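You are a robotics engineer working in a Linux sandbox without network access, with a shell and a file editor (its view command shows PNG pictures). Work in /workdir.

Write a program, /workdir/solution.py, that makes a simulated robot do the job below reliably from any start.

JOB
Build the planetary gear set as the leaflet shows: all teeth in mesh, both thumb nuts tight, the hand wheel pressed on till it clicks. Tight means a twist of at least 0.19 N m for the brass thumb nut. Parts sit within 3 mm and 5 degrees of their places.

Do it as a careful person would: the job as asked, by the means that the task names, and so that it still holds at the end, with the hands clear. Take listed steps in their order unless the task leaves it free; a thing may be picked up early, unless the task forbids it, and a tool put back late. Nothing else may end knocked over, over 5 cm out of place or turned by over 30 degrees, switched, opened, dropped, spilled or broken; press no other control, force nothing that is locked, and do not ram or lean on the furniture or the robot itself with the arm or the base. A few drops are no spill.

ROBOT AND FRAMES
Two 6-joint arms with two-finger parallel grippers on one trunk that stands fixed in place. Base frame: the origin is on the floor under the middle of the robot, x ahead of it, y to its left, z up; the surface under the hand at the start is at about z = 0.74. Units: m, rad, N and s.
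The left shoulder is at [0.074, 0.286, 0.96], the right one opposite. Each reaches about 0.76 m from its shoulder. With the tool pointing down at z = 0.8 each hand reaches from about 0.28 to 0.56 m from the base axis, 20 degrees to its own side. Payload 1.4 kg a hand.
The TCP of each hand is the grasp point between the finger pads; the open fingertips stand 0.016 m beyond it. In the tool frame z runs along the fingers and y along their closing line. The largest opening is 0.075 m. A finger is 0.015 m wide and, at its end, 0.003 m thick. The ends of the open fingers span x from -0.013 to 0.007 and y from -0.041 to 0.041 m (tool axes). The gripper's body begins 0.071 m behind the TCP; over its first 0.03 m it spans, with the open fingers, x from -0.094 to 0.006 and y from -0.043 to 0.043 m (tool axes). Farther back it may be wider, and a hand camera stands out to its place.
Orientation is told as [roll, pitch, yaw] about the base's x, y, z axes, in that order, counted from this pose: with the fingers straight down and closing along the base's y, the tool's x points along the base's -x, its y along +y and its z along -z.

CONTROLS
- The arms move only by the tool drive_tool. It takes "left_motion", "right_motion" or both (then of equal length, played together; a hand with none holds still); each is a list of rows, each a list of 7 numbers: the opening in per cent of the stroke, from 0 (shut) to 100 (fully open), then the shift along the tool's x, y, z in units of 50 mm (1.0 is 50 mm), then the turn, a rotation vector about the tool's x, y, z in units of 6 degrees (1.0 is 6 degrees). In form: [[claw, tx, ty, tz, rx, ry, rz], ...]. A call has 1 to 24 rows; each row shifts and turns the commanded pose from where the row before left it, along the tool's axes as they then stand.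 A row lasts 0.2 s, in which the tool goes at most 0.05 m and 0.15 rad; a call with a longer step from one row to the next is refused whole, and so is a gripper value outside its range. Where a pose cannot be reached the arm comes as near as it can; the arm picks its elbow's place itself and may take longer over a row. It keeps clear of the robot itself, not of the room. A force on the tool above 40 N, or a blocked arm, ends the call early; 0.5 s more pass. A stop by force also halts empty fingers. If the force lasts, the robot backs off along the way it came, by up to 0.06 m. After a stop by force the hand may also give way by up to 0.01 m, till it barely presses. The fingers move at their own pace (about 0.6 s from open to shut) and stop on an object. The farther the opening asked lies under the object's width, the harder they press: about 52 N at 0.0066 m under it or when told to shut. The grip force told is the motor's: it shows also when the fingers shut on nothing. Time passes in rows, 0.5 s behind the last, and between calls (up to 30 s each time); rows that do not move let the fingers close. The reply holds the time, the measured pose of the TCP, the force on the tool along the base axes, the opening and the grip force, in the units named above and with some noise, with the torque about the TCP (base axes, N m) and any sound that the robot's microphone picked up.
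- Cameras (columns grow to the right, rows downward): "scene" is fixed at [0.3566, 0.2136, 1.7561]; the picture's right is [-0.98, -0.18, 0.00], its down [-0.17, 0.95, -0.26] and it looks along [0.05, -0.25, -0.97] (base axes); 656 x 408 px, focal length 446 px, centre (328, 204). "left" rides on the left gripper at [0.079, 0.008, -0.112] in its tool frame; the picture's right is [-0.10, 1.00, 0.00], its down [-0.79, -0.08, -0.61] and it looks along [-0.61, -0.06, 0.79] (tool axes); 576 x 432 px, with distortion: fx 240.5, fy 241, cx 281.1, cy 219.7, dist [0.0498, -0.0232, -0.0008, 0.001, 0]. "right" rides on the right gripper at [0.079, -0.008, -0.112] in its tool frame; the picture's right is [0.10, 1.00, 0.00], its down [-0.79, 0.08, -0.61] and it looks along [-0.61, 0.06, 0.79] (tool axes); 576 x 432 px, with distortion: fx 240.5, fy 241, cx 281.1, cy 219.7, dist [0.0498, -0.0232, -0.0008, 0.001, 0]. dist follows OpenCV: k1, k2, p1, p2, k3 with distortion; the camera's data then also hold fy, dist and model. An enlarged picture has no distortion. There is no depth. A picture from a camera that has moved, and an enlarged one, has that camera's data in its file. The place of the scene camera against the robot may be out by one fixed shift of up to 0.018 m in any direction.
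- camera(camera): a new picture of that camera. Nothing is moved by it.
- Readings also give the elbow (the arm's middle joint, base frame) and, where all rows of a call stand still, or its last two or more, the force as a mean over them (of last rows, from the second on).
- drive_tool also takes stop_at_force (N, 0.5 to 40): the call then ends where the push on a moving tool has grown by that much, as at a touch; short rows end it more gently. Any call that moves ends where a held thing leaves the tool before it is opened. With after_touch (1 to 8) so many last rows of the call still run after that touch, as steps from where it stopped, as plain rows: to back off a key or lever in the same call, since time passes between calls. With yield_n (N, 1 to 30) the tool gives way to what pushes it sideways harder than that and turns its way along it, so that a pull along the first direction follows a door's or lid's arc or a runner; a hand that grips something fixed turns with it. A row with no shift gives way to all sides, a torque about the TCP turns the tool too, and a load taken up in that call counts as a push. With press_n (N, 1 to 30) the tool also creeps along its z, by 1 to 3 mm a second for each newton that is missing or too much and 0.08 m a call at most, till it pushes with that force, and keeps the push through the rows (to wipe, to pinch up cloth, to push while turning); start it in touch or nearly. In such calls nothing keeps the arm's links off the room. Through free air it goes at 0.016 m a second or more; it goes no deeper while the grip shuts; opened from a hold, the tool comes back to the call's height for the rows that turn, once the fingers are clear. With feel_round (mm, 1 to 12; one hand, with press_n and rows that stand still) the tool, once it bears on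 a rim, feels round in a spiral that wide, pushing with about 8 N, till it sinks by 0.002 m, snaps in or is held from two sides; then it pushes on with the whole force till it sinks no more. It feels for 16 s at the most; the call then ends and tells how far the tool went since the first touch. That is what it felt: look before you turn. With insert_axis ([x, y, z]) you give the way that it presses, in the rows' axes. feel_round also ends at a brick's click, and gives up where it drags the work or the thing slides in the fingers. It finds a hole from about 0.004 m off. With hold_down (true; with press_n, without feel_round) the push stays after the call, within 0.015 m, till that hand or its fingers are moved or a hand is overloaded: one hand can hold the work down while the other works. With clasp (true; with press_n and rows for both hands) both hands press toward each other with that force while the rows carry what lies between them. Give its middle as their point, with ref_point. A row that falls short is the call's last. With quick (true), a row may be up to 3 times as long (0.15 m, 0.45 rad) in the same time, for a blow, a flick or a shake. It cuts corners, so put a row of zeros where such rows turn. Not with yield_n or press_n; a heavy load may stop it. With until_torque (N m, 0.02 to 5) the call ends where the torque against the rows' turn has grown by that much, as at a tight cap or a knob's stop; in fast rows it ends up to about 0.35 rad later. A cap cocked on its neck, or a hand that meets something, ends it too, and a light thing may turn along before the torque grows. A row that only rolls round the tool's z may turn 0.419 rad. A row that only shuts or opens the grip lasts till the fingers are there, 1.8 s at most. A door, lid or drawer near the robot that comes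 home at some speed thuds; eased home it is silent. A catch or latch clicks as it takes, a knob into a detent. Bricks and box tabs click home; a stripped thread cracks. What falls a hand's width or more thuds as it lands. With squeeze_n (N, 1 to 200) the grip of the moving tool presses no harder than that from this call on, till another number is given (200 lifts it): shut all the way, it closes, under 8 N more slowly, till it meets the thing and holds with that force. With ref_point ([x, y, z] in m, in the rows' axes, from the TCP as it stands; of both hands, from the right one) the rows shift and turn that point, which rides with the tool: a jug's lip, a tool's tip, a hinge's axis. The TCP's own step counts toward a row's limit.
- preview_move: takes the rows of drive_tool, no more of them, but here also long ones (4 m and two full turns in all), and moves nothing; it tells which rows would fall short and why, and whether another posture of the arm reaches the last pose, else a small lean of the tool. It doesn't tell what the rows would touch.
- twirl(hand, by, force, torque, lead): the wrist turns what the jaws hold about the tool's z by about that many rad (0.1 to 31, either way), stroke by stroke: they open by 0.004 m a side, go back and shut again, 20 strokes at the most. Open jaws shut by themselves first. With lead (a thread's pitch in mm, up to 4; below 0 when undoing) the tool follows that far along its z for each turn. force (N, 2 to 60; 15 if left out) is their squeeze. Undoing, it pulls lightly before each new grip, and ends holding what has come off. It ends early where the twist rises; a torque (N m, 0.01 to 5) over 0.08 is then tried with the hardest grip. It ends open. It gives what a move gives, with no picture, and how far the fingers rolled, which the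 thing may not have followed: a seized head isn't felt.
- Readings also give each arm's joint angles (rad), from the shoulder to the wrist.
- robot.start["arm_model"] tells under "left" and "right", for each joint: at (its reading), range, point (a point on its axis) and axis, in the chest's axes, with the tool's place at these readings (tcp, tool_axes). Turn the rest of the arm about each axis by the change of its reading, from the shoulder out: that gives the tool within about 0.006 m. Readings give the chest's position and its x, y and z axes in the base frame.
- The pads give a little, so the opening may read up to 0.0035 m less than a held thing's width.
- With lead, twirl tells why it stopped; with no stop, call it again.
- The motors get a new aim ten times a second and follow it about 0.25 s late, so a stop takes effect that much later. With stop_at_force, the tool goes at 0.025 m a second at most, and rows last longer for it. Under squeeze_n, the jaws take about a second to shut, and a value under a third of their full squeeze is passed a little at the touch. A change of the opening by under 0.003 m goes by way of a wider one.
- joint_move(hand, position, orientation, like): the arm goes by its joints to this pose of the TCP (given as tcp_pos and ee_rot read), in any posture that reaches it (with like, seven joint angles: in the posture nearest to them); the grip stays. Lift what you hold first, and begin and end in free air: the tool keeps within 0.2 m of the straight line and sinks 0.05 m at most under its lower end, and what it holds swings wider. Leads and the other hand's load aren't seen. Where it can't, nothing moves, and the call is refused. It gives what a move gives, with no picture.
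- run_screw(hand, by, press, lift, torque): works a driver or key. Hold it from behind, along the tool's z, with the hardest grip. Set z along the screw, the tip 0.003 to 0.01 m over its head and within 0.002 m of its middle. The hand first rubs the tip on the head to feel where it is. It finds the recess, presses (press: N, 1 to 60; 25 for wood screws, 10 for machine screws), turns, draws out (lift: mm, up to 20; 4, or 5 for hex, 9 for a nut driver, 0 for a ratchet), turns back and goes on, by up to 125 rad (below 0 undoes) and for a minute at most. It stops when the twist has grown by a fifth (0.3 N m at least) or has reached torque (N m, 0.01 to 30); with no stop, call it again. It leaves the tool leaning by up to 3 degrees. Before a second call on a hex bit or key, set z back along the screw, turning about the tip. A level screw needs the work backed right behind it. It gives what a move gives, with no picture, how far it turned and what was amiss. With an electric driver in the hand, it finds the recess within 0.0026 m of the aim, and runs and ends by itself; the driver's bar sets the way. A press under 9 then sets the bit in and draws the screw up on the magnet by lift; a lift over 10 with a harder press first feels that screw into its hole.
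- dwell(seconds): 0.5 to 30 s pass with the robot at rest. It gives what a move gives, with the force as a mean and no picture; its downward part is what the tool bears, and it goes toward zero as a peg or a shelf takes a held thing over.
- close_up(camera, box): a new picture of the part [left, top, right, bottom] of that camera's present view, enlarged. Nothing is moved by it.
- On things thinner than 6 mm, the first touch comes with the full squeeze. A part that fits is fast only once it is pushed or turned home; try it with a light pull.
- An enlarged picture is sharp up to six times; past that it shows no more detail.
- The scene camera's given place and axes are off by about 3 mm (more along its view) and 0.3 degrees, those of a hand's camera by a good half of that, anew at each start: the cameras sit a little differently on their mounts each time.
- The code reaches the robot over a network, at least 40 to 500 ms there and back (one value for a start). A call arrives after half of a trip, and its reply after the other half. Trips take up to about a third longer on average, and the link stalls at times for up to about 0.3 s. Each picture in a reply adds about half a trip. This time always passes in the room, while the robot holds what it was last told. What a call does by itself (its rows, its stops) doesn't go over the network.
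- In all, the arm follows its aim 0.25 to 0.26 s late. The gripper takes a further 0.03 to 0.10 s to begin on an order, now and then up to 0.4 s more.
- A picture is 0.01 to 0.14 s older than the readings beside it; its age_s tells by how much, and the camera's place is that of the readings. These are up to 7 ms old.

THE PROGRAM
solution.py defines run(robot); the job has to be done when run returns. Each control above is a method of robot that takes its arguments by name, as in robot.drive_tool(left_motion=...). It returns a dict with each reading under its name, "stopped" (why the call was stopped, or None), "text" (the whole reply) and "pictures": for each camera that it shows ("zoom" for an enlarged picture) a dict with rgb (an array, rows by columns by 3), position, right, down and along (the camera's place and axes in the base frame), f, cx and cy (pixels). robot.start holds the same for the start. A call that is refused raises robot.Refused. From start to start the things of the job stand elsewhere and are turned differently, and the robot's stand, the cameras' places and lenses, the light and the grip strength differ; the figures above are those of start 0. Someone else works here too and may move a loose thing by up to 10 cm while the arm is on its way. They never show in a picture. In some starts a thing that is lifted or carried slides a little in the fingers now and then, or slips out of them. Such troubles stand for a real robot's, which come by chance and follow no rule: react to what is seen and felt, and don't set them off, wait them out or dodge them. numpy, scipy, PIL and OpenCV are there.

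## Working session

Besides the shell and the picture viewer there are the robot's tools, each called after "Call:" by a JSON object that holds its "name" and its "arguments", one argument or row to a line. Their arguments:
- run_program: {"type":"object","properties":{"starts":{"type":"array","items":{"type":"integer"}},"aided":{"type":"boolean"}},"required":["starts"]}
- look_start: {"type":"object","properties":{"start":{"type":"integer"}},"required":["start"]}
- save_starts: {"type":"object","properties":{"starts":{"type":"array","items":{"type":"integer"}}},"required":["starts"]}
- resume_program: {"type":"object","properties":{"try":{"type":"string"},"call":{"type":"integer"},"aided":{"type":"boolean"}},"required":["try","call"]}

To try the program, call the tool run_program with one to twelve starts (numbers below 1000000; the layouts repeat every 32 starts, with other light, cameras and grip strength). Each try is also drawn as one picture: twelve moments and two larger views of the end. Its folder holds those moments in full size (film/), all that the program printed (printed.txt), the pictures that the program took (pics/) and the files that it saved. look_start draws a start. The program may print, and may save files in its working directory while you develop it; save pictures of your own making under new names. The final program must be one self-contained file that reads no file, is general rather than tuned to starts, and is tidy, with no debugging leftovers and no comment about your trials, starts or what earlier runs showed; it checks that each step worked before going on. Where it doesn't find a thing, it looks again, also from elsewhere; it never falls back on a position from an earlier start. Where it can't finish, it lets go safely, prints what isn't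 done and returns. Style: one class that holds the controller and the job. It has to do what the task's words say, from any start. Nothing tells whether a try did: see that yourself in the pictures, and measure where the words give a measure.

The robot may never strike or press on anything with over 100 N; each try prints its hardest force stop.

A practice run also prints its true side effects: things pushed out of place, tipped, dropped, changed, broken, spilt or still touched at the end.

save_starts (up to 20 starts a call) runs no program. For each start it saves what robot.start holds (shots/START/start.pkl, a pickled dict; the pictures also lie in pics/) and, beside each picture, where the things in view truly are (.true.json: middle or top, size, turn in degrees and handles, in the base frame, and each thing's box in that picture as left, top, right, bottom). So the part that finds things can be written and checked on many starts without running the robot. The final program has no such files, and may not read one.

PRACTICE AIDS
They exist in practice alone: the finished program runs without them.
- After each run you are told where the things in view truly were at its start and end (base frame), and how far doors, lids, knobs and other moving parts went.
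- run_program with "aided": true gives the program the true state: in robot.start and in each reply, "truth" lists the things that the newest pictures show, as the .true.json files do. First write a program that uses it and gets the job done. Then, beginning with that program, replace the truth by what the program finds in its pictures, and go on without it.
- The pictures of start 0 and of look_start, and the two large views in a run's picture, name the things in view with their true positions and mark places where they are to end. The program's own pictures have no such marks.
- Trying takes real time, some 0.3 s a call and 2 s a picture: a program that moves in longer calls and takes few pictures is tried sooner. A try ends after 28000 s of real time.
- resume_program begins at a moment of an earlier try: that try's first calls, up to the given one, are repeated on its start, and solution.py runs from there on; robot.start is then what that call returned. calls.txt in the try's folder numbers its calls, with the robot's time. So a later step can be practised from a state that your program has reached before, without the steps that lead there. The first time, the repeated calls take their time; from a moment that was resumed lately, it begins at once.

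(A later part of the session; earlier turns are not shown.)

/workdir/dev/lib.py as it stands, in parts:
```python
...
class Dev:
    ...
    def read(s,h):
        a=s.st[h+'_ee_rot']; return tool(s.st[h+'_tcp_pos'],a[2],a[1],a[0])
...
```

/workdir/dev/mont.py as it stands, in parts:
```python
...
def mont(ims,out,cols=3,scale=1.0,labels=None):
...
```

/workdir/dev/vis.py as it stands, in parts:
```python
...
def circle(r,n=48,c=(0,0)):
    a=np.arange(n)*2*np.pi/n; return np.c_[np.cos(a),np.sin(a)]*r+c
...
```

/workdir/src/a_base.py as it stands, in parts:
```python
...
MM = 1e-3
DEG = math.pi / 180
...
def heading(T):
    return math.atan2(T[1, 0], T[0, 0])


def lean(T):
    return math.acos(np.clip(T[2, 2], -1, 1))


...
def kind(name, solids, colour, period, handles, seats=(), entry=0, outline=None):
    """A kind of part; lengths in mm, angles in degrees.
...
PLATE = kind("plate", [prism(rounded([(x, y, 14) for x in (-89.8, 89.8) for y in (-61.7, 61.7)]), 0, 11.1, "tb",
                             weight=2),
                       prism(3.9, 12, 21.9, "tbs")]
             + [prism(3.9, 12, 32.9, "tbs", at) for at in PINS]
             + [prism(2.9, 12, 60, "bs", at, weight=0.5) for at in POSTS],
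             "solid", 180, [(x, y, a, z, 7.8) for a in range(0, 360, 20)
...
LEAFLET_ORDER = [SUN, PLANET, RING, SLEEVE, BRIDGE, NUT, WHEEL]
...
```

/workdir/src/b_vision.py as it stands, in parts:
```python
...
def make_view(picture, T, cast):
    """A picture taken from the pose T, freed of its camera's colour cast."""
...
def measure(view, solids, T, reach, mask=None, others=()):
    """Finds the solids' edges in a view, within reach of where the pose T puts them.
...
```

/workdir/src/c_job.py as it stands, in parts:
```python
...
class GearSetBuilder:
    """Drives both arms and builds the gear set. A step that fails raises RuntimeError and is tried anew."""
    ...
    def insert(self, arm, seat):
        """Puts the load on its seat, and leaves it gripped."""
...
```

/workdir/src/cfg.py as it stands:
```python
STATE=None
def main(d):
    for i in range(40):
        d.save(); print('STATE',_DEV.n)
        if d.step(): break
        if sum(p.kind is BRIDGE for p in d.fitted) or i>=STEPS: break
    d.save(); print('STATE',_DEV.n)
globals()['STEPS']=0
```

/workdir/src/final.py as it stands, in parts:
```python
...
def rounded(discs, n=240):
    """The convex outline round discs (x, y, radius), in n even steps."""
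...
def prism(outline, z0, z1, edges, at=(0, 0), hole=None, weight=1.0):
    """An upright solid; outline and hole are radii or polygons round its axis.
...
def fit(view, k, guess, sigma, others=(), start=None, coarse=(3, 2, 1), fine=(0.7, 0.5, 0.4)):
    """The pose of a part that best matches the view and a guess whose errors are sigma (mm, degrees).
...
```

```bash
cd /workdir; sed -n 340,670p src/c_job.py; cat src/d_dev.py
```

```text
            raise RuntimeError(f"the {arm.name} arm could not be calibrated")

    # ------------------------------------------------------------ planning

    def obstacles(self, things):
        """Height maps of the things and the leaflet, widened by a narrow and by an ample margin."""
        image = np.maximum(heights(things), self.walls * np.float32(TABLE + 0.3))
        return cv2.dilate(image, disc(0.003)), cv2.dilate(image, disc(0.0075))

    def effort(self, arm, T, top, widths, obstacles):
        """How awkward it is to come down from the height top to the tool pose T; infinite if impossible."""
        if radius(arm, T) > 0.72 or not reaches(arm, T) or not reaches(arm, raised(T, top - T[2, 3])):
            return math.inf
        P = apply(T, np.vstack([arm.body - [0, 0, -0.003]] + [finger_points(w) for w in widths]))
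        narrow, ample = (bool((lookup(image, P) > P[:, 2] - MM).any()) for image in obstacles)
        if narrow or P[:len(arm.body), 2].min() < TABLE + 0.012:
            return math.inf
        q = joints_for(arm, T)
        return 3 * ample + 5 * max(0, 0.8 - q[2]) + 0.3 * abs(q[5]) + 4 * max(0, abs(q[5]) - 1.5)

    def holds(self, k, places, obstacles, max_tilt=50, keys=None, turned=True):
        """For each way to grip a part, the easiest of these places or their turned likenesses."""
        if keys is None:
            keys = itertools.product(range(2), range(len(k.handles)), range(0, max_tilt + 1, 10))
        places = [P @ turn for P in places for turn in (turns(k) if turned else [np.eye(4)])]
        found = {}
        for key in keys:
            arm, (handle, width), tilt = self.arms[key[0]], k.handles[key[1]], key[2]
            G = grasp(handle, tilt * DEG)
            widths = (width + 0.012,) if k is PLATE else (width, width + 0.012)
            top = TRANSIT + G[2, 3] if turned else TRANSIT
            for P in places:
                cost = self.effort(arm, P @ G, top, widths, obstacles) + tilt / 10 + 40 * abs(handle[0, 3])
                if cost < found.get(key, (math.inf,))[0]:
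                    found[key] = cost, P
        return found

    def pair(self, k, sources, targets):
        """The easiest grip that serves both at a source and at a target, or None."""
        keys = [key for key in sources if key in targets]
        if not keys:
            return None
        key = min(keys, key=lambda key: sources[key][0] + targets[key][0])
        handle, width = k.handles[key[1]]
        return Record(arm=self.arms[key[0]], grasp=grasp(handle, key[2] * DEG), width=width, source=sources[key][1],
                      target=targets[key][1], cost=sources[key][0] + targets[key][0])

    def sources(self, part, keys=None):
        return self.holds(part.kind, [part.pose], self.obstacles(self.things(part)), keys=keys)

    def open_seats(self, k):
        """The free places of a kind on the plate, turned so that the teeth will mesh."""
        sun = [heading(p.pose) for p in self.fitted if p.kind is SUN]
        phases = sun + [15 * DEG - heading(p.pose) for p in self.fitted if p.kind is PLANET]
        phase = np.angle(np.exp(12j * np.array(phases)).sum()) / 12
        angle = 15 * DEG - phase if k is PLANET else -phase / 3 if k is RING else 0
        return [seat @ spin(angle) for seat in k.seats
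                if not any(p.kind is k and gap(p.pose, seat) < 0.01 for p in self.fitted)]

    def seat_holds(self, k, without=None):
        obstacles = self.obstacles(self.things(without))
        found = {}
        for seat in self.open_seats(k):
            place = self.plate.pose @ seat
            for key, hold in self.holds(k, [place], obstacles, 0 if k is NUT else 30).items():
                if k is not NUT or radius(self.arms[key[0]], place) < 0.49:
                    found[key] = min(hold, found.get(key, hold), key=lambda h: h[0])
        return found

    def free_spot(self, part, keep_out=(), onward=None):
        """Holds at a free place that the part can be carried to, and from there to the onward holds."""
        k = part.kind
        others = self.things(part)
        obstacles = self.obstacles(others)
        sources = self.sources(part)
        space = np.minimum(distances(footprints(others + list(keep_out))), self.room + 0.005)
        outline = corners(k.solids[:1], np.eye(4))
        outline = np.vstack([outline, outline / 2, outline * 0])
        spots = []
        for x, y, a in itertools.product(np.arange(0.2, 0.62, 0.02), np.arange(-0.54, 0.55, 0.02),
                                         [0] if k.outline.round else np.arange(0, 180, 22.5) * DEG):
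            T = spin(a, [x, y, TABLE])
            clearance = lookup(space, apply(T, outline)).min()
            if clearance > 0.018:
                far = min(radius(arm, T) for arm in self.arms)
                spots.append((gap(T, self.plate.pose) + 0.3 * gap(T, part.pose) + 3 * max(0, far - 0.44)
                              - 3 * min(clearance, 0.045), T))
        options = []
        for rank, T in sorted(spots, key=lambda s: s[0]):
            if any(gap(T, o[2]) < 0.03 for o in options if k.outline.round):
                continue
            there = self.holds(k, [T], obstacles, keys=sources)
            first = self.pair(k, sources, there)
            second = first if onward is None else first and self.pair(k, self.holds(k, [T], obstacles, keys=onward), onward)
            if first:
                options.append((20 * rank + first.cost + (second.cost if second else 100), there, T))
            if sum(o[0] < 100 for o in options) >= 5 or len(options) > 80:
                break
        if not options:
            raise RuntimeError(f"there is no free place that the {k.name} can be taken to")
        return min(options, key=lambda o: o[0])[1]

    # ------------------------------------------------------------ handling parts

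    def pick(self, part, targets):
        """Grips and lifts a part in a way that suits one of the targets. Returns the plan."""
        k, plan = part.kind, None
        for _ in range(4):
            old, plan = plan, self.pair(k, self.sources(part, targets), targets)
            if plan is None:
                raise RuntimeError(f"the {k.name} cannot be gripped as it lies")
            arm, T = plan.arm, plan.source @ plan.grasp
            if old and old.arm is arm and gap(T, self.where(arm)) < 0.012 and turn_between(T, self.where(arm)) < 0.5:
                break
            arm.opening = STROKE
            self.travel(arm, self.aloft(arm, T))
            try:
                self.see_part(arm, part, 0.025)
            except RuntimeError:
                self.doubted.append(part)
                raise
        part.pose = plan.source
        arm.opening = plan.width + 0.012
        self.drive(arm, [self.aloft(arm, T)], rest=2)
        self.drive(arm, [raised(T, 0.012)], pace=0.02, rest=1)
        self.see_part(arm, part, 0.006)
        self.settle(arm, part.pose @ plan.grasp)
        self.set_jaws(arm, 0)
        if abs(self.width(arm) - plan.width) > 4 * MM:
            raise RuntimeError(f"the fingers did not close on the {k.name}")
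        arm.load = Record(kind=k, pose=inv(self.where(arm)) @ part.pose, width=self.width(arm), grasp=plan.grasp)
        self.loose = [p for p in self.loose if p is not part]
        self.drive(arm, [raised(self.where(arm), 0.02)], pace=0.007, rest=1)
        self.see_load(arm)
        return plan

    def lower(self, arm, T, depth, wiggle=True):
        """Lowers the tool gently to T. From depth above it on, the load is in touch. Returns the height left."""
        lead = self.lead(arm)
        height = self.where(arm)[2, 3] - T[2, 3]
        aim, wiggles = min(height, depth + 3 * MM), 0
        while aim > -4 * MM:
            aim = max(aim - 8 * MM, -4 * MM)
            self.drive(arm, [raised(T, aim)], lead, pace=0.002)
            while (height := self.where(arm)[2, 3] - T[2, 3]) > max(aim + 3.5 * MM, 1.2 * MM):
                if wiggles == 3 or not wiggle:
                    return height
                wiggles += 1
                circle = [pose([*polar((1.5 + wiggles) * MM, a)[0], aim - 2 * MM]) @ T
                          for a in np.arange(12) * math.pi / 6]
                self.drive(arm, circle + [raised(T, aim - 2 * MM)], lead)
        return height

    def release(self, arm):
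        self.relax(arm)
        self.set_jaws(arm, arm.load.width + 0.011)
        arm.load = None
        self.drive(arm, [self.aloft(arm, self.where(arm), TRANSIT - 0.008)], pace=0.012, rest=2)

    def put_down(self, arm, place):
        """Sets the load down on the table."""
        self.travel(arm, self.aloft(arm, place @ inv(arm.load.pose)))
        self.see_load(arm)
        T = place @ inv(arm.load.pose)
        self.drive(arm, [raised(T, 0.008)], pace=0.02)
        self.lower(arm, raised(T, -2 * MM), 0.008, wiggle=False)
        self.loose.append(Record(kind=arm.load.kind, pose=place))
        self.release(arm)

    def set_aside(self, part, keep_out=(), onward=None):
        plan = self.pick(part, self.free_spot(part, keep_out, onward))
        self.put_down(plan.arm, plan.target)

    def align(self, arm, seat):
        """Brings the load just above its seat. Returns the tool's pose for the seated part."""
        k = arm.load.kind
        self.travel(arm, self.aloft(arm, self.plate.pose @ seat @ inv(arm.load.pose)))
        for look in range(4):
            self.see_load(arm)
            T = self.see_plate(arm).pose @ seat @ inv(arm.load.pose)
            above = raised(T, k.entry + 3 * MM)
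            here = self.where(arm)
            if look and gap(here, T) < 0.8 * MM and turn_between(here, T) < DEG:
                break
            if here[2, 3] > above[2, 3] + 6 * MM:
                self.drive(arm, [raised(T, here[2, 3] - T[2, 3]), raised(above, 4 * MM)], pace=0.015)
            self.settle(arm, above)
        return T

    def insert(self, arm, seat):
        """Puts the load on its seat, and leaves it gripped."""
        k = arm.load.kind
        for _ in range(3):
            T = self.align(arm, seat)
            if self.lower(arm, T, k.entry) < 1.5 * MM:
                return
            self.drive(arm, [raised(T, k.entry + 0.01)], pace=0.006)
        raise RuntimeError(f"the {k.name} does not go on")

    def fit_part(self, k):
        """Takes one part of a kind to its place, or nearer to it."""
        if not any(p.kind is k for p in self.loose):
            self.look_from_above()
        parts = sorted((p for p in self.loose if p.kind is k), key=lambda p: -p.score)
        if not parts:
            raise RuntimeError(f"no {k.name} is to be found")
        targets = self.seat_holds(k)
        if not targets:
            raise RuntimeError(f"the place of the {k.name} is out of reach")
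        plans = [(plan.cost, i) for i, p in enumerate(parts) if (plan := self.pair(k, self.sources(p, targets), targets))]
        if not plans:
            self.set_aside(parts[0], onward=targets)
            return
        plate = self.plate.pose
        plan = self.pick(parts[min(plans)[1]], targets)
        seat = inv(plate) @ plan.target
        self.insert(plan.arm, seat)
        self.release(plan.arm)
        self.fitted.append(Record(kind=k, pose=seat))
        self.check_fitted(plan.arm)

    def check_fitted(self, arm):
        """Looks that the newest part sits in its place, and notes how the gears stand."""
        plate = self.see_plate(arm)
        parts = self.on_plate(plate)
        view = self.hand_view(arm, np.vstack([corners(p.kind.solids, p.pose) for p in parts]), 0.004)
        for part, known in zip(parts, self.fitted):
            others = [p for p in parts if p is not part]
            seen = fit(view, part.kind, part.pose, (0.5, 0.5, 1, 0.5, 0.5, 3), others)
            D = inv(part.pose) @ seen.pose
            print("   check", part.kind.name, round(seen.share, 2), seen.count, (D[:3, 3] / MM).round(1), (rotvec(D) / DEG).round(1))
            if seen.share > 0.6 and seen.count > 60 and part.kind in (SUN, PLANET):
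                known.pose = known.pose @ spin(heading(D))

    # ------------------------------------------------------------ the plate

    def strain(self, T):
        """How far beyond the arms' easy reach a plate at T lies."""
        posts = np.array([[radius(arm, T @ seat) for arm in self.arms] for seat in NUT.seats])
        middle = np.array([radius(arm, T) for arm in self.arms])
        return (8 * np.maximum(posts.min(1) - 0.45, 0).sum() + 1.5 * np.maximum(middle - 0.45, 0).sum()
                + np.maximum(posts - 0.53, 0).sum())

    def sweep(self, goal):
        """The plate at steps along its straight way to the goal."""
        T = self.plate.pose
        return [Record(kind=PLATE, pose=pose(p, T[:3, :3])) for p in np.linspace(T[:3, 3], goal[:3, 3], 7)]

    def in_the_way(self, goal, margin):
        ways = np.array([inv(step.pose) for step in self.sweep(goal)[1:]])
        found = []
        for part in self.loose:
            P = corners(part.kind.solids[:1], part.pose)[::2]
            P = np.einsum("nij,kj->nki", ways[:, :3, :3], P) + ways[:, None, :3, 3]
            if inside(PLATE.solids[0], P * [1, 1, 0], margin).any():
                found.append(part)
        return found

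    def work_place(self):
        """The best place for the plate: in easy reach, well on the table, and with little in the way."""
        T = self.plate.pose
        best = self.strain(T) - 0.03, T
        for x, y in itertools.product(np.arange(0.3, 0.52, 0.01), np.arange(-0.2, 0.2, 0.01)):
            goal = pose([x, y, TABLE], T[:3, :3])
            cost = self.strain(goal) + 0.3 * gap(goal, T)
            if cost < best[0] and lookup(self.room, corners(PLATE.solids[:1], goal)).min() > 0.012:
                cost += 0.04 * len(self.in_the_way(goal, 0.02))
                best = min(best, (cost, goal), key=lambda b: b[0])
        return best[1]

    def bring_plate(self):
        """One step toward having the plate within easy reach. Returns whether it is there."""
        goal = self.work_place()
        distance = gap(goal, self.plate.pose)
        if distance < 0.01:
            return True
        blockers = self.in_the_way(goal, 0.012)
        if blockers:
            self.set_aside(min(blockers, key=lambda p: p.kind.radius), self.sweep(goal))
        else:
            self.drag_plate((goal - self.plate.pose)[:3, 3] * min(1, 0.11 / distance))
        return False

    def drag_plate(self, shift):
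        """Slides the plate by one of its pins."""
        plan = None
        for _ in range(2):
            moved = Record(kind=PLATE, pose=pose(shift) @ self.plate.pose)
            ends = [self.holds(PLATE, [p.pose], self.obstacles([p] + self.loose), turned=False) for p in (self.plate, moved)]
            plan = self.pair(PLATE, *ends)
            if plan is None:
                raise RuntimeError("the plate cannot be gripped")
            arm = plan.arm
            arm.opening = plan.width + 0.012
            self.travel(arm, self.aloft(arm, self.plate.pose @ plan.grasp))
            T = level(self.see_plate(arm).pose) @ plan.grasp
            if gap(T, self.where(arm)) < 0.015:
                break
        self.drive(arm, [self.aloft(arm, T), raised(T, 0.012)], pace=0.02, rest=1)
        T = level(self.see_plate(arm).pose) @ plan.grasp
        self.settle(arm, T)
        self.set_jaws(arm, 0)
        if abs(self.width(arm) - plan.width) > 3 * MM:
            raise RuntimeError("the fingers did not close on the plate's pin")
        start = self.where(arm)
        self.drive(arm, [pose(shift * t) @ T for t in np.linspace(0, 1, 6)], pace=0.008)
        self.drive(arm, [pose(shift) @ T], np.clip(self.lead(arm) * [1, 1, 0], -0.015, 0.015), pace=0.008)
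        self.relax(arm)
        self.plate.pose = pose((self.where(arm) - start)[:3, 3] * [1, 1, 0]) @ self.plate.pose
        self.set_jaws(arm, plan.width + 0.012)
        self.drive(arm, [self.aloft(arm, self.where(arm))], pace=0.015, rest=2)
        self.see_plate(arm)

    # ------------------------------------------------------------ the whole

    def step(self):
        """Does the next thing that is to be done. Returns whether the gear set is finished."""
        if not all(arm.errors.any() for arm in self.arms):
            self.calibrate()
            return False
        self.survey()
        wanted = [k for k in LEAFLET_ORDER if self.open_seats(k)]
        if not wanted:
            return True
        if self.fitted or self.bring_plate():
            self.fit_part(wanted[0])
        return False


def run(robot):
    GearSetBuilder(robot).build()

# ======================================================================== DEV
import pickle as _pk, sys as _sys, os as _os, time as _time, traceback as _tb, glob as _glob
np.set_printoptions(precision=1, suppress=True, linewidth=200)
_KINDS = [PLATE] + LEAFLET_ORDER
class _P(_pk.Pickler):
    def persistent_id(s, o):
        for i, k in enumerate(_KINDS):
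            if o is k: return i
class _U(_pk.Unpickler):
    def persistent_load(s, i): return _KINDS[i]
def _mm(T): return f"({T[0,3]*1e3:.1f} {T[1,3]*1e3:.1f} {T[2,3]*1e3:.1f} yaw {heading(T)/DEG:.1f} lean {lean(T)/DEG:.1f})"
_DEV = Record(n=0, views=[])
_find, _fit, _make_view = find, fit, make_view
def make_view(picture, T, cast):
    v = _make_view(picture, T, cast); v.n = _DEV.n; v.cast = cast; v.pic = {k: x for k, x in picture.items() if k != 'rgb'}; return v
def _logview(tag, view, args):
    _os.makedirs('v', exist_ok=True)
    with open(f'v/{view.n:03d}_{len(_DEV.views)}.pkl', 'wb') as f:
        _P(f).dump(dict(tag=tag, n=view.n, pic=view.pic, pose=view.pose, cast=view.cast, clear=np.packbits(view.clear > 0.5), shape=view.clear.shape, args=args))
    _DEV.views.append(0)
def find(view, thing, sigma, reach, angles=(0,), others=()):
    r = _find(view, thing, sigma, reach, angles, others)
    _logview('find', view, (thing, sigma, reach, angles, others, r))
    D = inv(thing.pose) @ r.pose
    print(f"   [{view.n}] {thing.kind.name} {r.share:.2f}/{r.count} d {(r.pose-thing.pose)[:3,3]*1e3} r {rotvec(D)/DEG} at {_mm(r.pose)}")
    return r
class Dev(GearSetBuilder):
    def call(self, tool, **a):
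        _DEV.n += 1
        r = GearSetBuilder.call(self, tool, **a)
        t = r.get('text', '')
        if r.get('stopped') or any(w in t.lower() for w in ('sound', 'hear', 'click', 'thud', 'crack', 'short')): print(f"   [{_DEV.n}] !! {r.get('stopped')} | {t[:400]!r}")
        return r
    def save(self):
        with open(f'state_{_DEV.n:04d}.pkl', 'wb') as f:
            d = {k: v for k, v in self.__dict__.items() if k not in ('robot',)}
            d['state'] = {k: v for k, v in d['state'].items() if k != 'pictures'}
            d['room'] = None if self.room is None else self.room.astype(np.float16)
            _P(f).dump(d)
    @classmethod
    def load(cls, robot, path):
        self = cls.__new__(cls); self.__dict__.update(_U(open(path, 'rb')).load()); self.robot = robot
        if self.room is not None: self.room = self.room.astype(np.float32)
        _DEV.n = int(path[-8:-4]); return self
def _trace(name, show=lambda s, r, *a, **k: ''):
    f = getattr(GearSetBuilder, name)
    def g(self, *a, **k):
        t0 = _time.process_time(); n0 = _DEV.n
        r = f(self, *a, **k)
        print(f"[{n0}-{_DEV.n}] {name} {show(self, r, *a, **k)} cpu {_time.process_time()-t0:.1f}", flush=True); return r
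    setattr(Dev, name, g)
_trace('survey', lambda s, r: _mm(s.plate.pose) + ' ' + ' '.join(f"{p.kind.name.split()[0]}({p.pose[0,3]:.3f},{p.pose[1,3]:.3f}|{p.score:.2f})" for p in s.loose))
_trace('calibrate_arm', lambda s, r, a: f"{a.name} base {a.errors[:3]*1e3} {a.errors[3:6]/DEG} q {a.errors[6:12]/DEG} sag {a.errors[12:15]/DEG} cam {a.errors[15:18]*1e3} {a.errors[18:]/DEG}")
_trace('pick', lambda s, r, p, t: f"{p.kind.name} {r.arm.name} tilt {180-lean(r.grasp)/DEG:.0f} cost {r.cost:.1f} w {s.width(r.arm)*1e3:.1f}")
_trace('settle', lambda s, r, a, T, **k: f"err {(s.where(a)-T)[:3,3]*1e3} {turn_between(s.where(a),T)/DEG:.1f} lead {s.lead(a)*1e3}")
_trace('lower', lambda s, r, a, T, *x, **k: f"left {r*1e3:.1f} err {(s.where(a)-T)[:3,3]*1e3} {turn_between(s.where(a),T)/DEG:.1f} lead {s.lead(a)*1e3} F {s.state[a.name+'_contact_force']}")
_trace('work_place', lambda s, r: _mm(r) + f" strain {s.strain(r):.2f}")
_trace('free_spot', lambda s, r, p, *a, **k: p.kind.name + ' ' + _mm(next(iter(r.values()))[1]))
_trace('drag_plate', lambda s, r, d: f"{d*1e3} {_mm(s.plate.pose)}")
def run(robot):
    cfg = {}
    exec(open('/workdir/src/cfg.py').read(), globals(), cfg)
    d = Dev.load(robot, cfg['STATE']) if cfg.get('STATE') else Dev(robot)
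    cfg['main'](d)
```

```bash
cd /workdir; cat runs/008_start0/printed.txt | cut -c1-250 | tail -80; ls runs/008_start0 runs/008_start0/pics | head -40; cat dev/mont.py dev/dbg.py
```

```text
STATE 0
[0-6] survey (482.2 -79.8 740.0 yaw 72.0 lean 0.0) planet(0.646,-0.192|0.99) hand(0.532,-0.273|0.99) planet(0.674,-0.294|0.99) thumb(0.579,-0.338|0.99) thumb(0.633,-0.118|0.99) planet(0.349,-0.329|0.99) ring(0.585,0.191|0.98) planet(0.430,-0.298|0.98
   [7] plate 0.57/486 d [ 0.5 -1.1 -8.5] r [ 0.3  0.3 -1.6] at (482.8 -80.8 731.5 yaw 70.4 lean 0.4)
   [11] plate 0.87/836 d [4.6 5.7 1.2] r [-0.5 -0.7  1. ] at (487.4 -75.1 741.2 yaw 71.4 lean 0.9)
   [13] plate 0.89/760 d [-1.2  2.2 -0.2] r [ 0.2 -0.1 -0.1] at (481.5 -78.6 739.8 yaw 70.3 lean 0.3)
   [15] plate 0.79/698 d [ 0.3 -2.5  4.3] r [ 0.1 -0.1 -0. ] at (483.1 -83.3 744.3 yaw 70.4 lean 0.1)
   [17] plate 0.80/538 d [-1.3 -2.  -0.2] r [-0.2 -0.  -0.3] at (481.4 -82.8 739.8 yaw 70.1 lean 0.2)
   [19] plate 0.87/786 d [ 0.4  0.5 -0.6] r [-0.   0.2  0.1] at (483.2 -80.3 739.4 yaw 70.5 lean 0.2)
   [21] plate 0.89/837 d [-2.   2.6 -3.3] r [ 0.3 -0.1 -0. ] at (480.8 -78.2 736.7 yaw 70.4 lean 0.3)
   [23] plate 0.87/830 d [ 0.5 -0.6 -0.3] r [-0.1 -0.   0. ] at (483.3 -81.4 739.7 yaw 70.4 lean 0.1)
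   [25] plate 0.43/292 d [  1.7 -10.   -8.7] r [ 0.6  1.1 -0.5] at (484.5 -90.8 731.3 yaw 69.9 lean 1.3)
   [27] plate 0.88/800 d [-0.4 -0.6  1.7] r [-0.1  0.1  0.1] at (482.4 -81.4 741.7 yaw 70.5 lean 0.2)
   [29] plate 0.82/621 d [ 0.6 -0.6  0.5] r [0.2 0.4 0. ] at (483.4 -81.5 740.5 yaw 70.4 lean 0.4)
   [31] plate 0.95/843 d [ 0.2 -1.3  1.2] r [-0.1 -0.  -0.2] at (483.0 -82.2 741.2 yaw 70.2 lean 0.1)
   [33] plate 0.91/619 d [ 1.3  2.3 -0.2] r [ 0.1 -0.3  0.1] at (484.1 -78.5 739.8 yaw 70.5 lean 0.3)
[7-33] calibrate_arm left base [ 7.  -0.9 -1.6] [ 0.1 -0.2 -0.1] q [ 0.7 -0.4  0.4  0.1 -1.8 -0.7] sag [ 1.1 -0.3  1.3] cam [-0.4 -0.6 -0. ] [ 0.2 -0.1 -0. ] cpu 9.9
   [38] plate 0.48/347 d [ -6.3  -1.1 -14.4] r [1.8 2.2 2. ] at (476.5 -81.9 725.6 yaw 72.5 lean 2.8)
   [40] plate 0.95/844 d [  6.2 -11.3   6.5] r [-1.   4.2  1.8] at (489.0 -92.1 746.5 yaw 72.2 lean 4.4)
   [42] plate 0.87/545 d [-1.6 -2.2  0.2] r [-0.   0.1 -0.3] at (481.2 -83.0 740.2 yaw 70.1 lean 0.1)
   [44] plate 0.92/659 d [-3.3 -1.6 -5.9] r [ 0.2  0.4 -0.2] at (479.5 -82.4 734.1 yaw 70.2 lean 0.4)
   [46] plate 0.34/321 d [11.4  4.9 -2.8] r [-0.4  0.  -0.5] at (494.2 -75.9 737.2 yaw 69.9 lean 0.4)
   [47] !! None | 'clock: 95.2\nleft_tcp_pos: [0.1356, 0.596, 0.9555]\nleft_ee_rot: [0.053, -0.009, 1.311]\nleft_contact_force: [-0.6, -0.2, -0.2]\nleft_moment: [0.0, -0.02, 0.0]\nleft_gripper_width: 0.0749\nleft_gripper_force: 0.0\nleft_joint angles
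Traceback (most recent call last):
  File "solution.py", line 1373, in run
    cfg['main'](d)
    ~~~~~~~~~~~^^^
  File "<string>", line 5, in main
  File "solution.py", line 1296, in step
    self.calibrate()
    ~~~~~~~~~~~~~~^^
  File "solution.py", line 914, in calibrate
    self.calibrate_arm(arm)
    ~~~~~~~~~~~~~~~~~~^^^^^
  File "solution.py", line 1358, in g
    r = f(self, *a, **k)
  File "solution.py", line 966, in calibrate_arm
    self.travel(arm, T, rest=3)
    ~~~~~~~~~~~^^^^^^^^^^^^^^^^
  File "solution.py", line 726, in travel
    self.swing(arm, T, rest)
    ~~~~~~~~~~^^^^^^^^^^^^^^
  File "solution.py", line 736, in swing
    raise RuntimeError(f"the {arm.name} arm fell short ({reply['stopped']})")
RuntimeError: the right arm fell short (None)
runs/008_start0:
calls.txt
film
film.png
pics
printed.txt
solution.py
state_0000.pkl
v

runs/008_start0/pics:
000_left.json
000_left.png
000_right.json
000_right.png
000_scene.json
000_scene.png
004_zoom.json
004_zoom.png
005_zoom.json
005_zoom.png
006_zoom.json
006_zoom.png
007_zoom.json
007_zoom.png
008_zoom.json
008_zoom.png
013_zoom.json
013_zoom.png
014_zoom.json
014_zoom.png
017_zoom.json
017_zoom.png
019_zoom.json
019_zoom.png
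022_zoom.json
022_zoom.png
024_zoom.json
024_zoom.png
027_zoom.json
import sys, cv2, numpy as np, glob
def mont(ims,out,cols=3,scale=1.0,labels=None):
    h=max(i.shape[0] for i in ims); w=max(i.shape[1] for i in ims)
    rows=(len(ims)+cols-1)//cols
    M=np.zeros((rows*h,cols*w,3),np.uint8)
    for k,i in enumerate(ims):
        i=i.copy()
        if labels: cv2.putText(i,str(labels[k]),(5,22),0,0.7,(0,255,255),2)
        M[k//cols*h:k//cols*h+i.shape[0],k%cols*w:k%cols*w+i.shape[1]]=i
    if scale!=1: M=cv2.resize(M,None,fx=scale,fy=scale,interpolation=cv2.INTER_AREA)
    cv2.imwrite(out,M)
if __name__=='__main__':
    run=glob.glob(f'/workdir/runs/{int(sys.argv[1]):03d}_*')[0]
    cols=int(sys.argv[2]); scale=float(sys.argv[3])
    fs=[sorted(glob.glob(f'{run}/pics/{int(a):03d}_*.png'))[0] for a in sys.argv[4:]]
    mont([cv2.imread(f) for f in fs],'/workdir/pics/m.png',cols,scale,[f.split('/')[-1][:-4] for f in fs])
from geo import *
from mont import mont
np.set_printoptions(precision=2,suppress=True,linewidth=200)
def overlay(view,solids,T,scale=1.5,hidden=None,mask=None,o=None,reach=0.4):
    if o is None: o=cv2.resize(cv2.cvtColor(view.rgb,cv2.COLOR_RGB2BGR),None,fx=scale,fy=scale,interpolation=cv2.INTER_CUBIC)
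    m=measure(view,solids,T,reach*MM,mask,hidden)
    if m is None: return o
    for q,f,d,sc in zip(m.uv,m.found,m.miss,m.scale):
        cv2.circle(o,tuple(np.int32(((q+0.5)*scale-0.5)*16)),14,(255,255,255) if (f>0.1 and abs(d)<2.2*np.hypot(1e-4,0.35/sc)) else (255,0,255),-1,16,4)
    return o
def shape_fit(views,Ts,make,g,free,reaches=(0.8,0.6,0.5,0.4,0.4),hidden=None,sig=(5,5,1,0.3,0.3,10)):
    g=dict(g); Ts=list(Ts); n=len(views); T0=list(Ts)
    K=1/(np.array(sig)*np.repeat([MM,DEG],3))**2
    for reach in reaches:
        model=make(g); alts=[make({**g,k:g[k]+0.001}) for k in free]; D=[]
        for v,T,G in zip(views,Ts,T0):
            m=measure(v,model,T,reach*MM,None,hidden); eye=apply(inv(T),v.pose[:3,3]); P=contour(model,eye)[0]
            idx=np.array([np.argmin(((P-p)**2).sum(1)) for p in m.P])
            B=np.array([((Pa[idx]-m.P)*m.normal).sum(1)/0.001 if len(Pa:=contour(a,eye)[0])==len(P) else 0*m.miss for a in alts]).T
            b=inv(T)@G; D.append((np.c_[m.normal,np.cross(m.P,m.normal),B],m,np.r_[b[:3,3],rotvec(b)]))
        x=np.zeros(6*n+len(free))
        for it in range(6):
            H=np.diag(np.r_[np.tile(K,n),np.ones(len(free))*4.]); bb=np.r_[np.concatenate([K*d[2] for d in D]),np.zeros(len(free))]; rs=[]
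            for i,(J,m,_) in enumerate(D):
                I=np.r_[6*i:6*i+6,6*n:len(x)]; r=m.miss-J@x[I]
                w=m.found*m.weight/(1+(r/(0.5*reach*MM))**2)**2/(1e-4)**2/8; rs.append(np.abs(r[m.found>0.3]))
                H[np.ix_(I,I)]+=J.T@(J*w[:,None]); bb[I]+=J.T@(w*m.miss)
            x=np.linalg.solve(H,bb)
        Ts=[T@twist(x[6*i:6*i+6]) for i,T in enumerate(Ts)]
        for k,v in zip(free,x[6*n:]): g[k]+=v
    sd=np.sqrt(np.diag(np.linalg.inv(H)))[6*n:]
    print('median res mm',np.round(np.median(np.concatenate(rs))*1e3,3),' '.join(f'{k}={g[k]:.2f}({s:.2f})' for k,s in zip(free,sd)))
    return Ts,g
```

```bash
cd /workdir; df -h /workdir | tail -1; cat runs/008_start0/pics/013_zoom.json; cat > dev/vw.py <<'EOF'
import sys, glob, json, pickle, os
sys.path.insert(0,'/workdir/dev')
from mont import mont
exec(open('/workdir/src/a_base.py').read()+open('/workdir/src/b_vision.py').read()+open('/workdir/src/c_job.py').read())
np.set_printoptions(precision=1, suppress=True, linewidth=200)
KINDS=[PLATE]+LEAFLET_ORDER
class U(pickle.Unpickler):
    def persistent_load(s,i): return KINDS[i]
def rundir(run): return glob.glob(f'/workdir/runs/{int(run):03d}_*')[0]
_idx={}
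def picture(run,pic):
    d=rundir(run)
    if d not in _idx: _idx[d]=[(f,json.load(open(f))) for f in sorted(glob.glob(d+'/pics/*_zoom.json'))]
    def dist(j): return abs(j['cx']-pic['cx'])+abs(j['cy']-pic['cy'])+abs(j['f']-pic['f'])+1e4*np.abs(np.array(j['position'])-pic['position']).sum()+1e4*np.abs(np.array(j['right'])-pic['right']).sum()+100*abs(j.get('age_s',0)-pic.get('age_s',0))
    f,j=min(_idx[d],key=lambda a:dist(a[1]))
    return cv2.imread(f[:-4]+'png')[...,::-1].copy()
def load(run,call,k=0):
    f=sorted(glob.glob(f'{rundir(run)}/v/{int(call):03d}_*.pkl'),key=lambda f:int(f.split('_')[-1][:-4]))[k]
    d=U(open(f,'rb')).load()
    rgb=picture(run,d['pic'])
    v=make_view({**d['pic'],'rgb':rgb},d['pose'],d['cast']); v.rgb=rgb
    v.clear=np.unpackbits(d['clear'])[:d['shape'][0]*d['shape'][1]].reshape(d['shape']).astype(np.float32)
    return v,d['args']
def state(run,n):
    s=GearSetBuilder.__new__(GearSetBuilder); s.__dict__.update(U(open(f'{rundir(run)}/state_{int(n):04d}.pkl','rb')).load())
    if s.room is not None: s.room=s.room.astype(np.float32)
    return s
def overlay(view,solids,T,scale=1.0,others=(),o=None,reach=0.4,mask=None):
    if o is None:
        o=cv2.resize(cv2.cvtColor(view.rgb,cv2.COLOR_RGB2BGR),None,fx=scale,fy=scale,interpolation=cv2.INTER_CUBIC)
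        cs,_=cv2.findContours(np.uint8(cv2.resize(view.clear,None,fx=scale,fy=scale)<0.5),cv2.RETR_LIST,cv2.CHAIN_APPROX_SIMPLE); cv2.drawContours(o,cs,-1,(0,255,255),1)
    m=measure(view,solids,T,reach*MM,mask,others)
    if m is None: return o
    for q,f,d,sc in zip(m.uv,m.found,m.miss,m.scale):
        cv2.circle(o,tuple(np.int32(((q+0.5)*scale-0.5)*16)),12,(255,255,255) if (f>0.1 and abs(d)<2.2*np.hypot(1e-4,0.35/sc)) else (255,0,255),-1,16,4)
    return o
def mm(T): return f"({T[0,3]*1e3:.1f} {T[1,3]*1e3:.1f} {T[2,3]*1e3:.1f} yaw {heading(T)/DEG:.1f} lean {lean(T)/DEG:.1f})"
if __name__=='__main__':
    run,cols,scale=int(sys.argv[1]),int(sys.argv[2]),float(sys.argv[3]); ims=[]; labs=[]
    for a in sys.argv[4:]:
        c,_,k=a.partition('.'); v,(thing,sigma,reach,angles,others,r)=load(run,c,int(k or 0))
        ims.append(overlay(v,r.kind.solids,r.pose,scale,others)); labs.append(f'{a} {r.share:.2f}/{r.count}')
    mont(ims,'/workdir/pics/m.png',cols,1.0,labs)
EOF
python3 dev/vw.py 8 3 1 7 25 38 46 15 17
```

```text
/dev/vda        252G  1.5G   80G   2% /
{"position": [0.2806, 0.1901, 0.9652], "right": [0.6818, 0.72, -0.1296], "down": [0.2669, -0.0797, 0.9604], "along": [0.6812, -0.6893, -0.2465], "f": 239.0, "cx": 281.1, "cy": 220.8, "age_s": 0.03}
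```

View /workdir/pics/m.png

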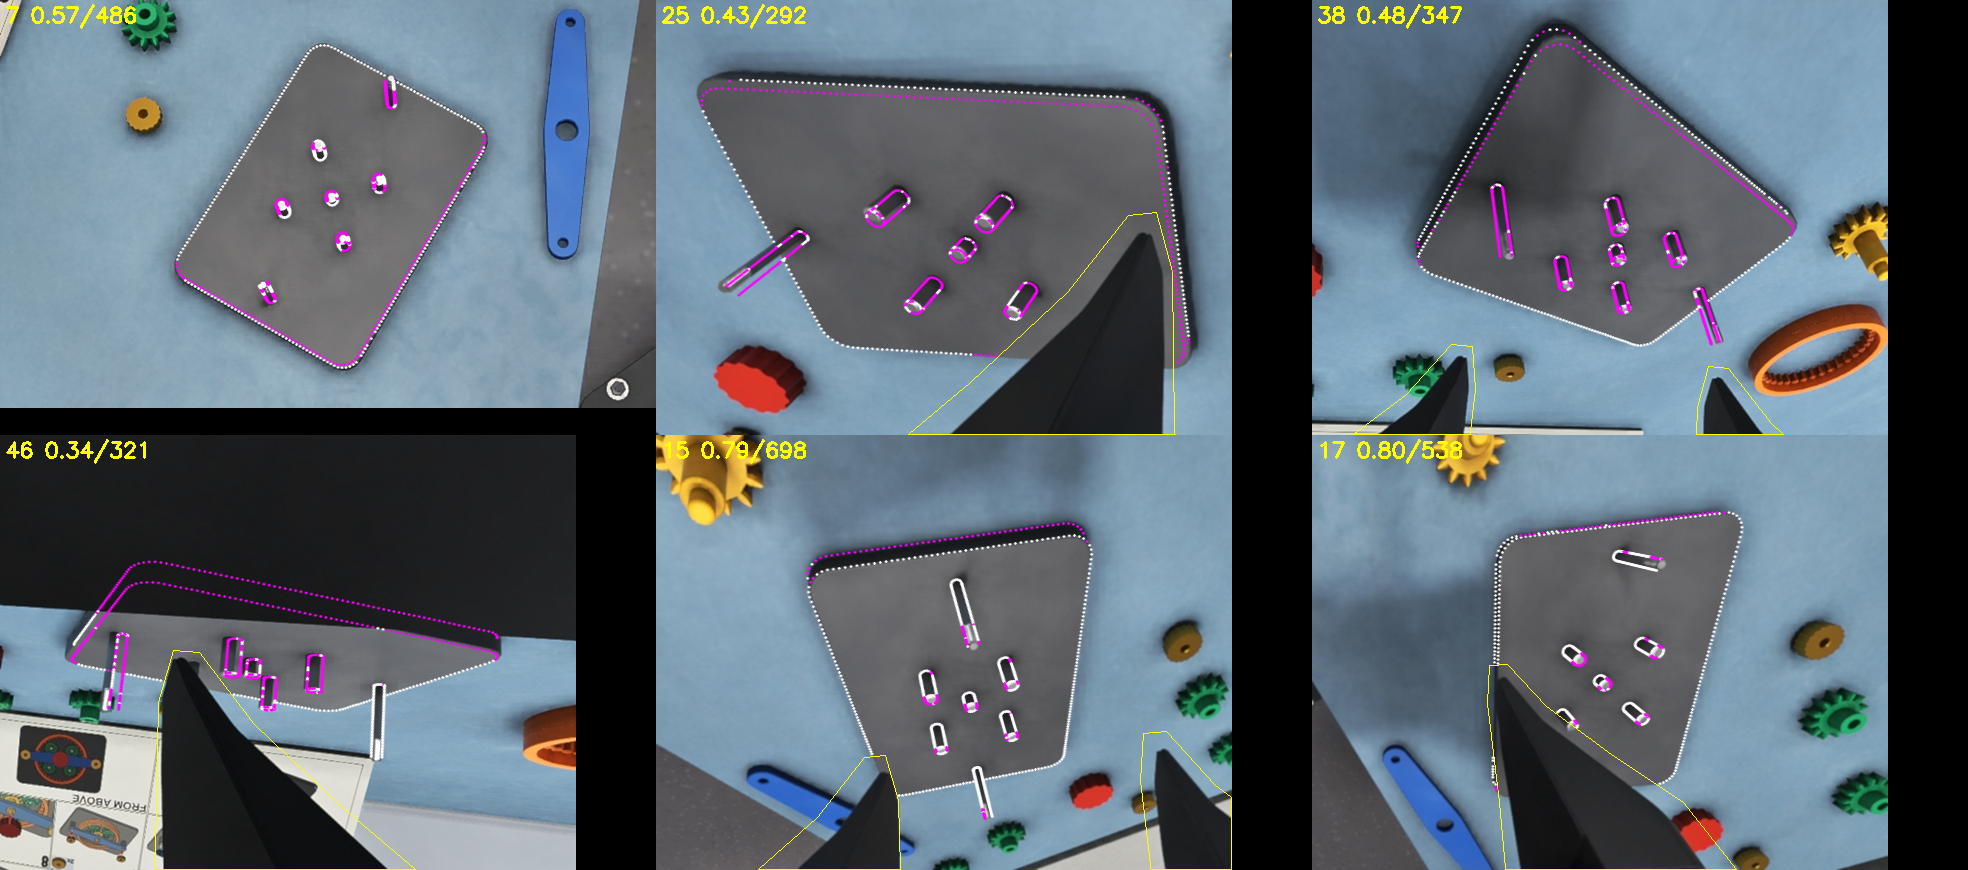

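```bash
cd /workdir; cat > /tmp/t2.py <<'EOF'
import sys; sys.path.insert(0,'/workdir/dev')
from vw import *
import time
out=rounded([(x, y, 14) for x in (-89.8, 89.8) for y in (-61.7, 61.7)])
P2=kind("plate",[prism(out,0,11.1,"t",weight=2),prism(out,0,1,"b",weight=0.4)]+PLATE.solids[1:],"solid",180,[])
for c in [7,11,13,15,17,19,21,23,25,27,29,31,33,38,40,42,44,46]:
    v,(thing,sigma,reach,angles,others,r)=load(8,c)
    row=[]
    for K in (PLATE,P2):
      for fine in [(0.7,0.5,0.4),(2,1.2,0.7,0.5,0.4),(4,3,2,1.2,0.7,0.5,0.4)]:
        t=time.process_time()
        s=fit(v,K,r.pose,sigma,others,coarse=(3,2,1) if len(fine)==3 else (3,2),fine=fine)
        row.append(f"{s.share:.2f} {(s.pose-r.pose)[:3,3]*1e3}")
    print(c,' | '.join(row), round(time.process_time()-t,2))
EOF
python3 /tmp/t2.py
```

```text
7 0.57 [ 0.  0. -0.] | 0.85 [-2.4  5.5 19.1] | 0.85 [-2.4  5.5 19.1] | 0.83 [-1.6  3.4  8.8] | 0.81 [-2.2  5.  17.7] | 0.81 [-2.2  5.  17.7] 0.16
11 0.86 [ 0. -0.  0.] | 0.87 [ 0. -0. -0.] | 0.86 [ 0. -0. -0.] | 0.92 [-0.1  0.1  0. ] | 0.92 [-0.1  0.1  0. ] | 0.92 [-0.1  0.1  0. ] 0.11
13 0.89 [-0.  0.  0.] | 0.90 [ 0. -0. -0.] | 0.89 [-0.  0.  0.] | 0.91 [-0. -0. -0.] | 0.91 [-0. -0. -0.] | 0.91 [-0. -0. -0.] 0.1
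15 0.79 [-0.  -0.1 -0. ] | 0.84 [0.1 0.5 0.2] | 0.84 [0.1 0.5 0.2] | 0.88 [0.1 0.2 0.1] | 0.88 [0.1 0.2 0.1] | 0.88 [0.1 0.2 0.1] 0.1
17 0.80 [ 0. -0. -0.] | 0.80 [ 0. -0. -0.] | 0.80 [ 0. -0. -0.] | 0.85 [-0.  0.  0.] | 0.84 [-0.  0.  0.] | 0.84 [-0.  0.  0.] 0.08
19 0.87 [ 0. -0. -0.] | 0.87 [-0.  0.  0.] | 0.87 [-0.   0.1  0. ] | 0.90 [-0.2  0.4  0.1] | 0.90 [-0.2  0.4  0.1] | 0.90 [-0.2  0.4  0.1] 0.08
21 0.89 [-0.  0.  0.] | 0.89 [ 0. -0.  0.] | 0.88 [-0. -0. -0.] | 0.94 [-0.1  0.2  0.1] | 0.94 [-0.1  0.2  0.1] | 0.94 [-0.1  0.2  0.1] 0.08
23 0.86 [ 0. -0. -0.] | 0.87 [-0.  0.  0.] | 0.86 [ 0. -0. -0.] | 0.91 [-0.1  0.1  0. ] | 0.91 [-0.1  0.2  0.1] | 0.91 [-0.1  0.1  0. ] 0.1
25 0.43 [-0. -0. -0.] | 0.44 [-0.  0.  0.] | 0.81 [-4.2  8.6  7.8] | 0.89 [-4.2  8.6  7.9] | 0.89 [-4.2  8.6  7.9] | 0.89 [-4.2  8.6  7.8] 0.06
27 0.88 [ 0. -0. -0.] | 0.88 [ 0. -0. -0.] | 0.88 [ 0. -0. -0.] | 0.91 [-0.1  0.1 -0. ] | 0.91 [-0.1  0.1 -0.1] | 0.91 [-0.1  0.1 -0. ] 0.06
29 0.81 [ 0. -0.  0.] | 0.84 [-0.1  0.   0. ] | 0.84 [-0.1  0.   0. ] | 0.89 [-0.1  0.   0. ] | 0.89 [-0.1  0.   0. ] | 0.89 [-0.1  0.   0. ] 0.06
31 0.95 [ 0. -0. -0.] | 0.95 [ 0.  0. -0.] | 0.95 [-0.  0. -0.] | 0.94 [-0.2  0.1  0. ] | 0.94 [-0.2  0.1  0. ] | 0.94 [-0.2  0.1  0. ] 0.11
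33 0.91 [ 0.  0. -0.] | 0.90 [-0.1 -0.   0. ] | 0.90 [-0.1 -0.   0. ] | 0.94 [-0.2  0.   0. ] | 0.94 [-0.2  0.   0.1] | 0.94 [-0.2  0.   0.1] 0.1
38 0.48 [-0. -0.  0.] | 0.87 [-3.8 -0.7  2.6] | 0.87 [-3.8 -0.7  2.6] | 0.92 [-4.1 -0.9  2.9] | 0.92 [-4.1 -0.9  2.9] | 0.92 [-4.1 -0.9  2.9] 0.09
40 0.95 [ 0. -0. -0.] | 0.95 [ 0. -0.  0.] | 0.95 [ 0. -0.  0.] | 0.94 [-0.2  0.   0. ] | 0.95 [-0.2  0.   0. ] | 0.95 [-0.2  0.   0. ] 0.06
42 0.86 [-0.  0.  0.] | 0.86 [-0.  0.  0.] | 0.87 [-0.  0.  0.] | 0.93 [ 0.  -0.1 -0.1] | 0.93 [ 0.  -0.1 -0. ] | 0.93 [ 0.  -0.1 -0.1] 0.05
44 0.92 [ 0.  0. -0.] | 0.92 [ 0.  0. -0.] | 0.92 [ 0.  0. -0.] | 0.92 [-0.4 -0.1  0.3] | 0.92 [-0.4 -0.1  0.3] | 0.92 [-0.4 -0.1  0.3] 0.06
46 0.35 [ 0. -0. -0.] | 0.37 [ 1.7 -0.9 -1.2] | 0.62 [-11.1  -3.7   3.2] | 0.74 [-11.   -3.7   3.2] | 0.74 [-11.   -3.7   3.1] | 0.74 [-10.9  -3.7   3.1] 0.06
```

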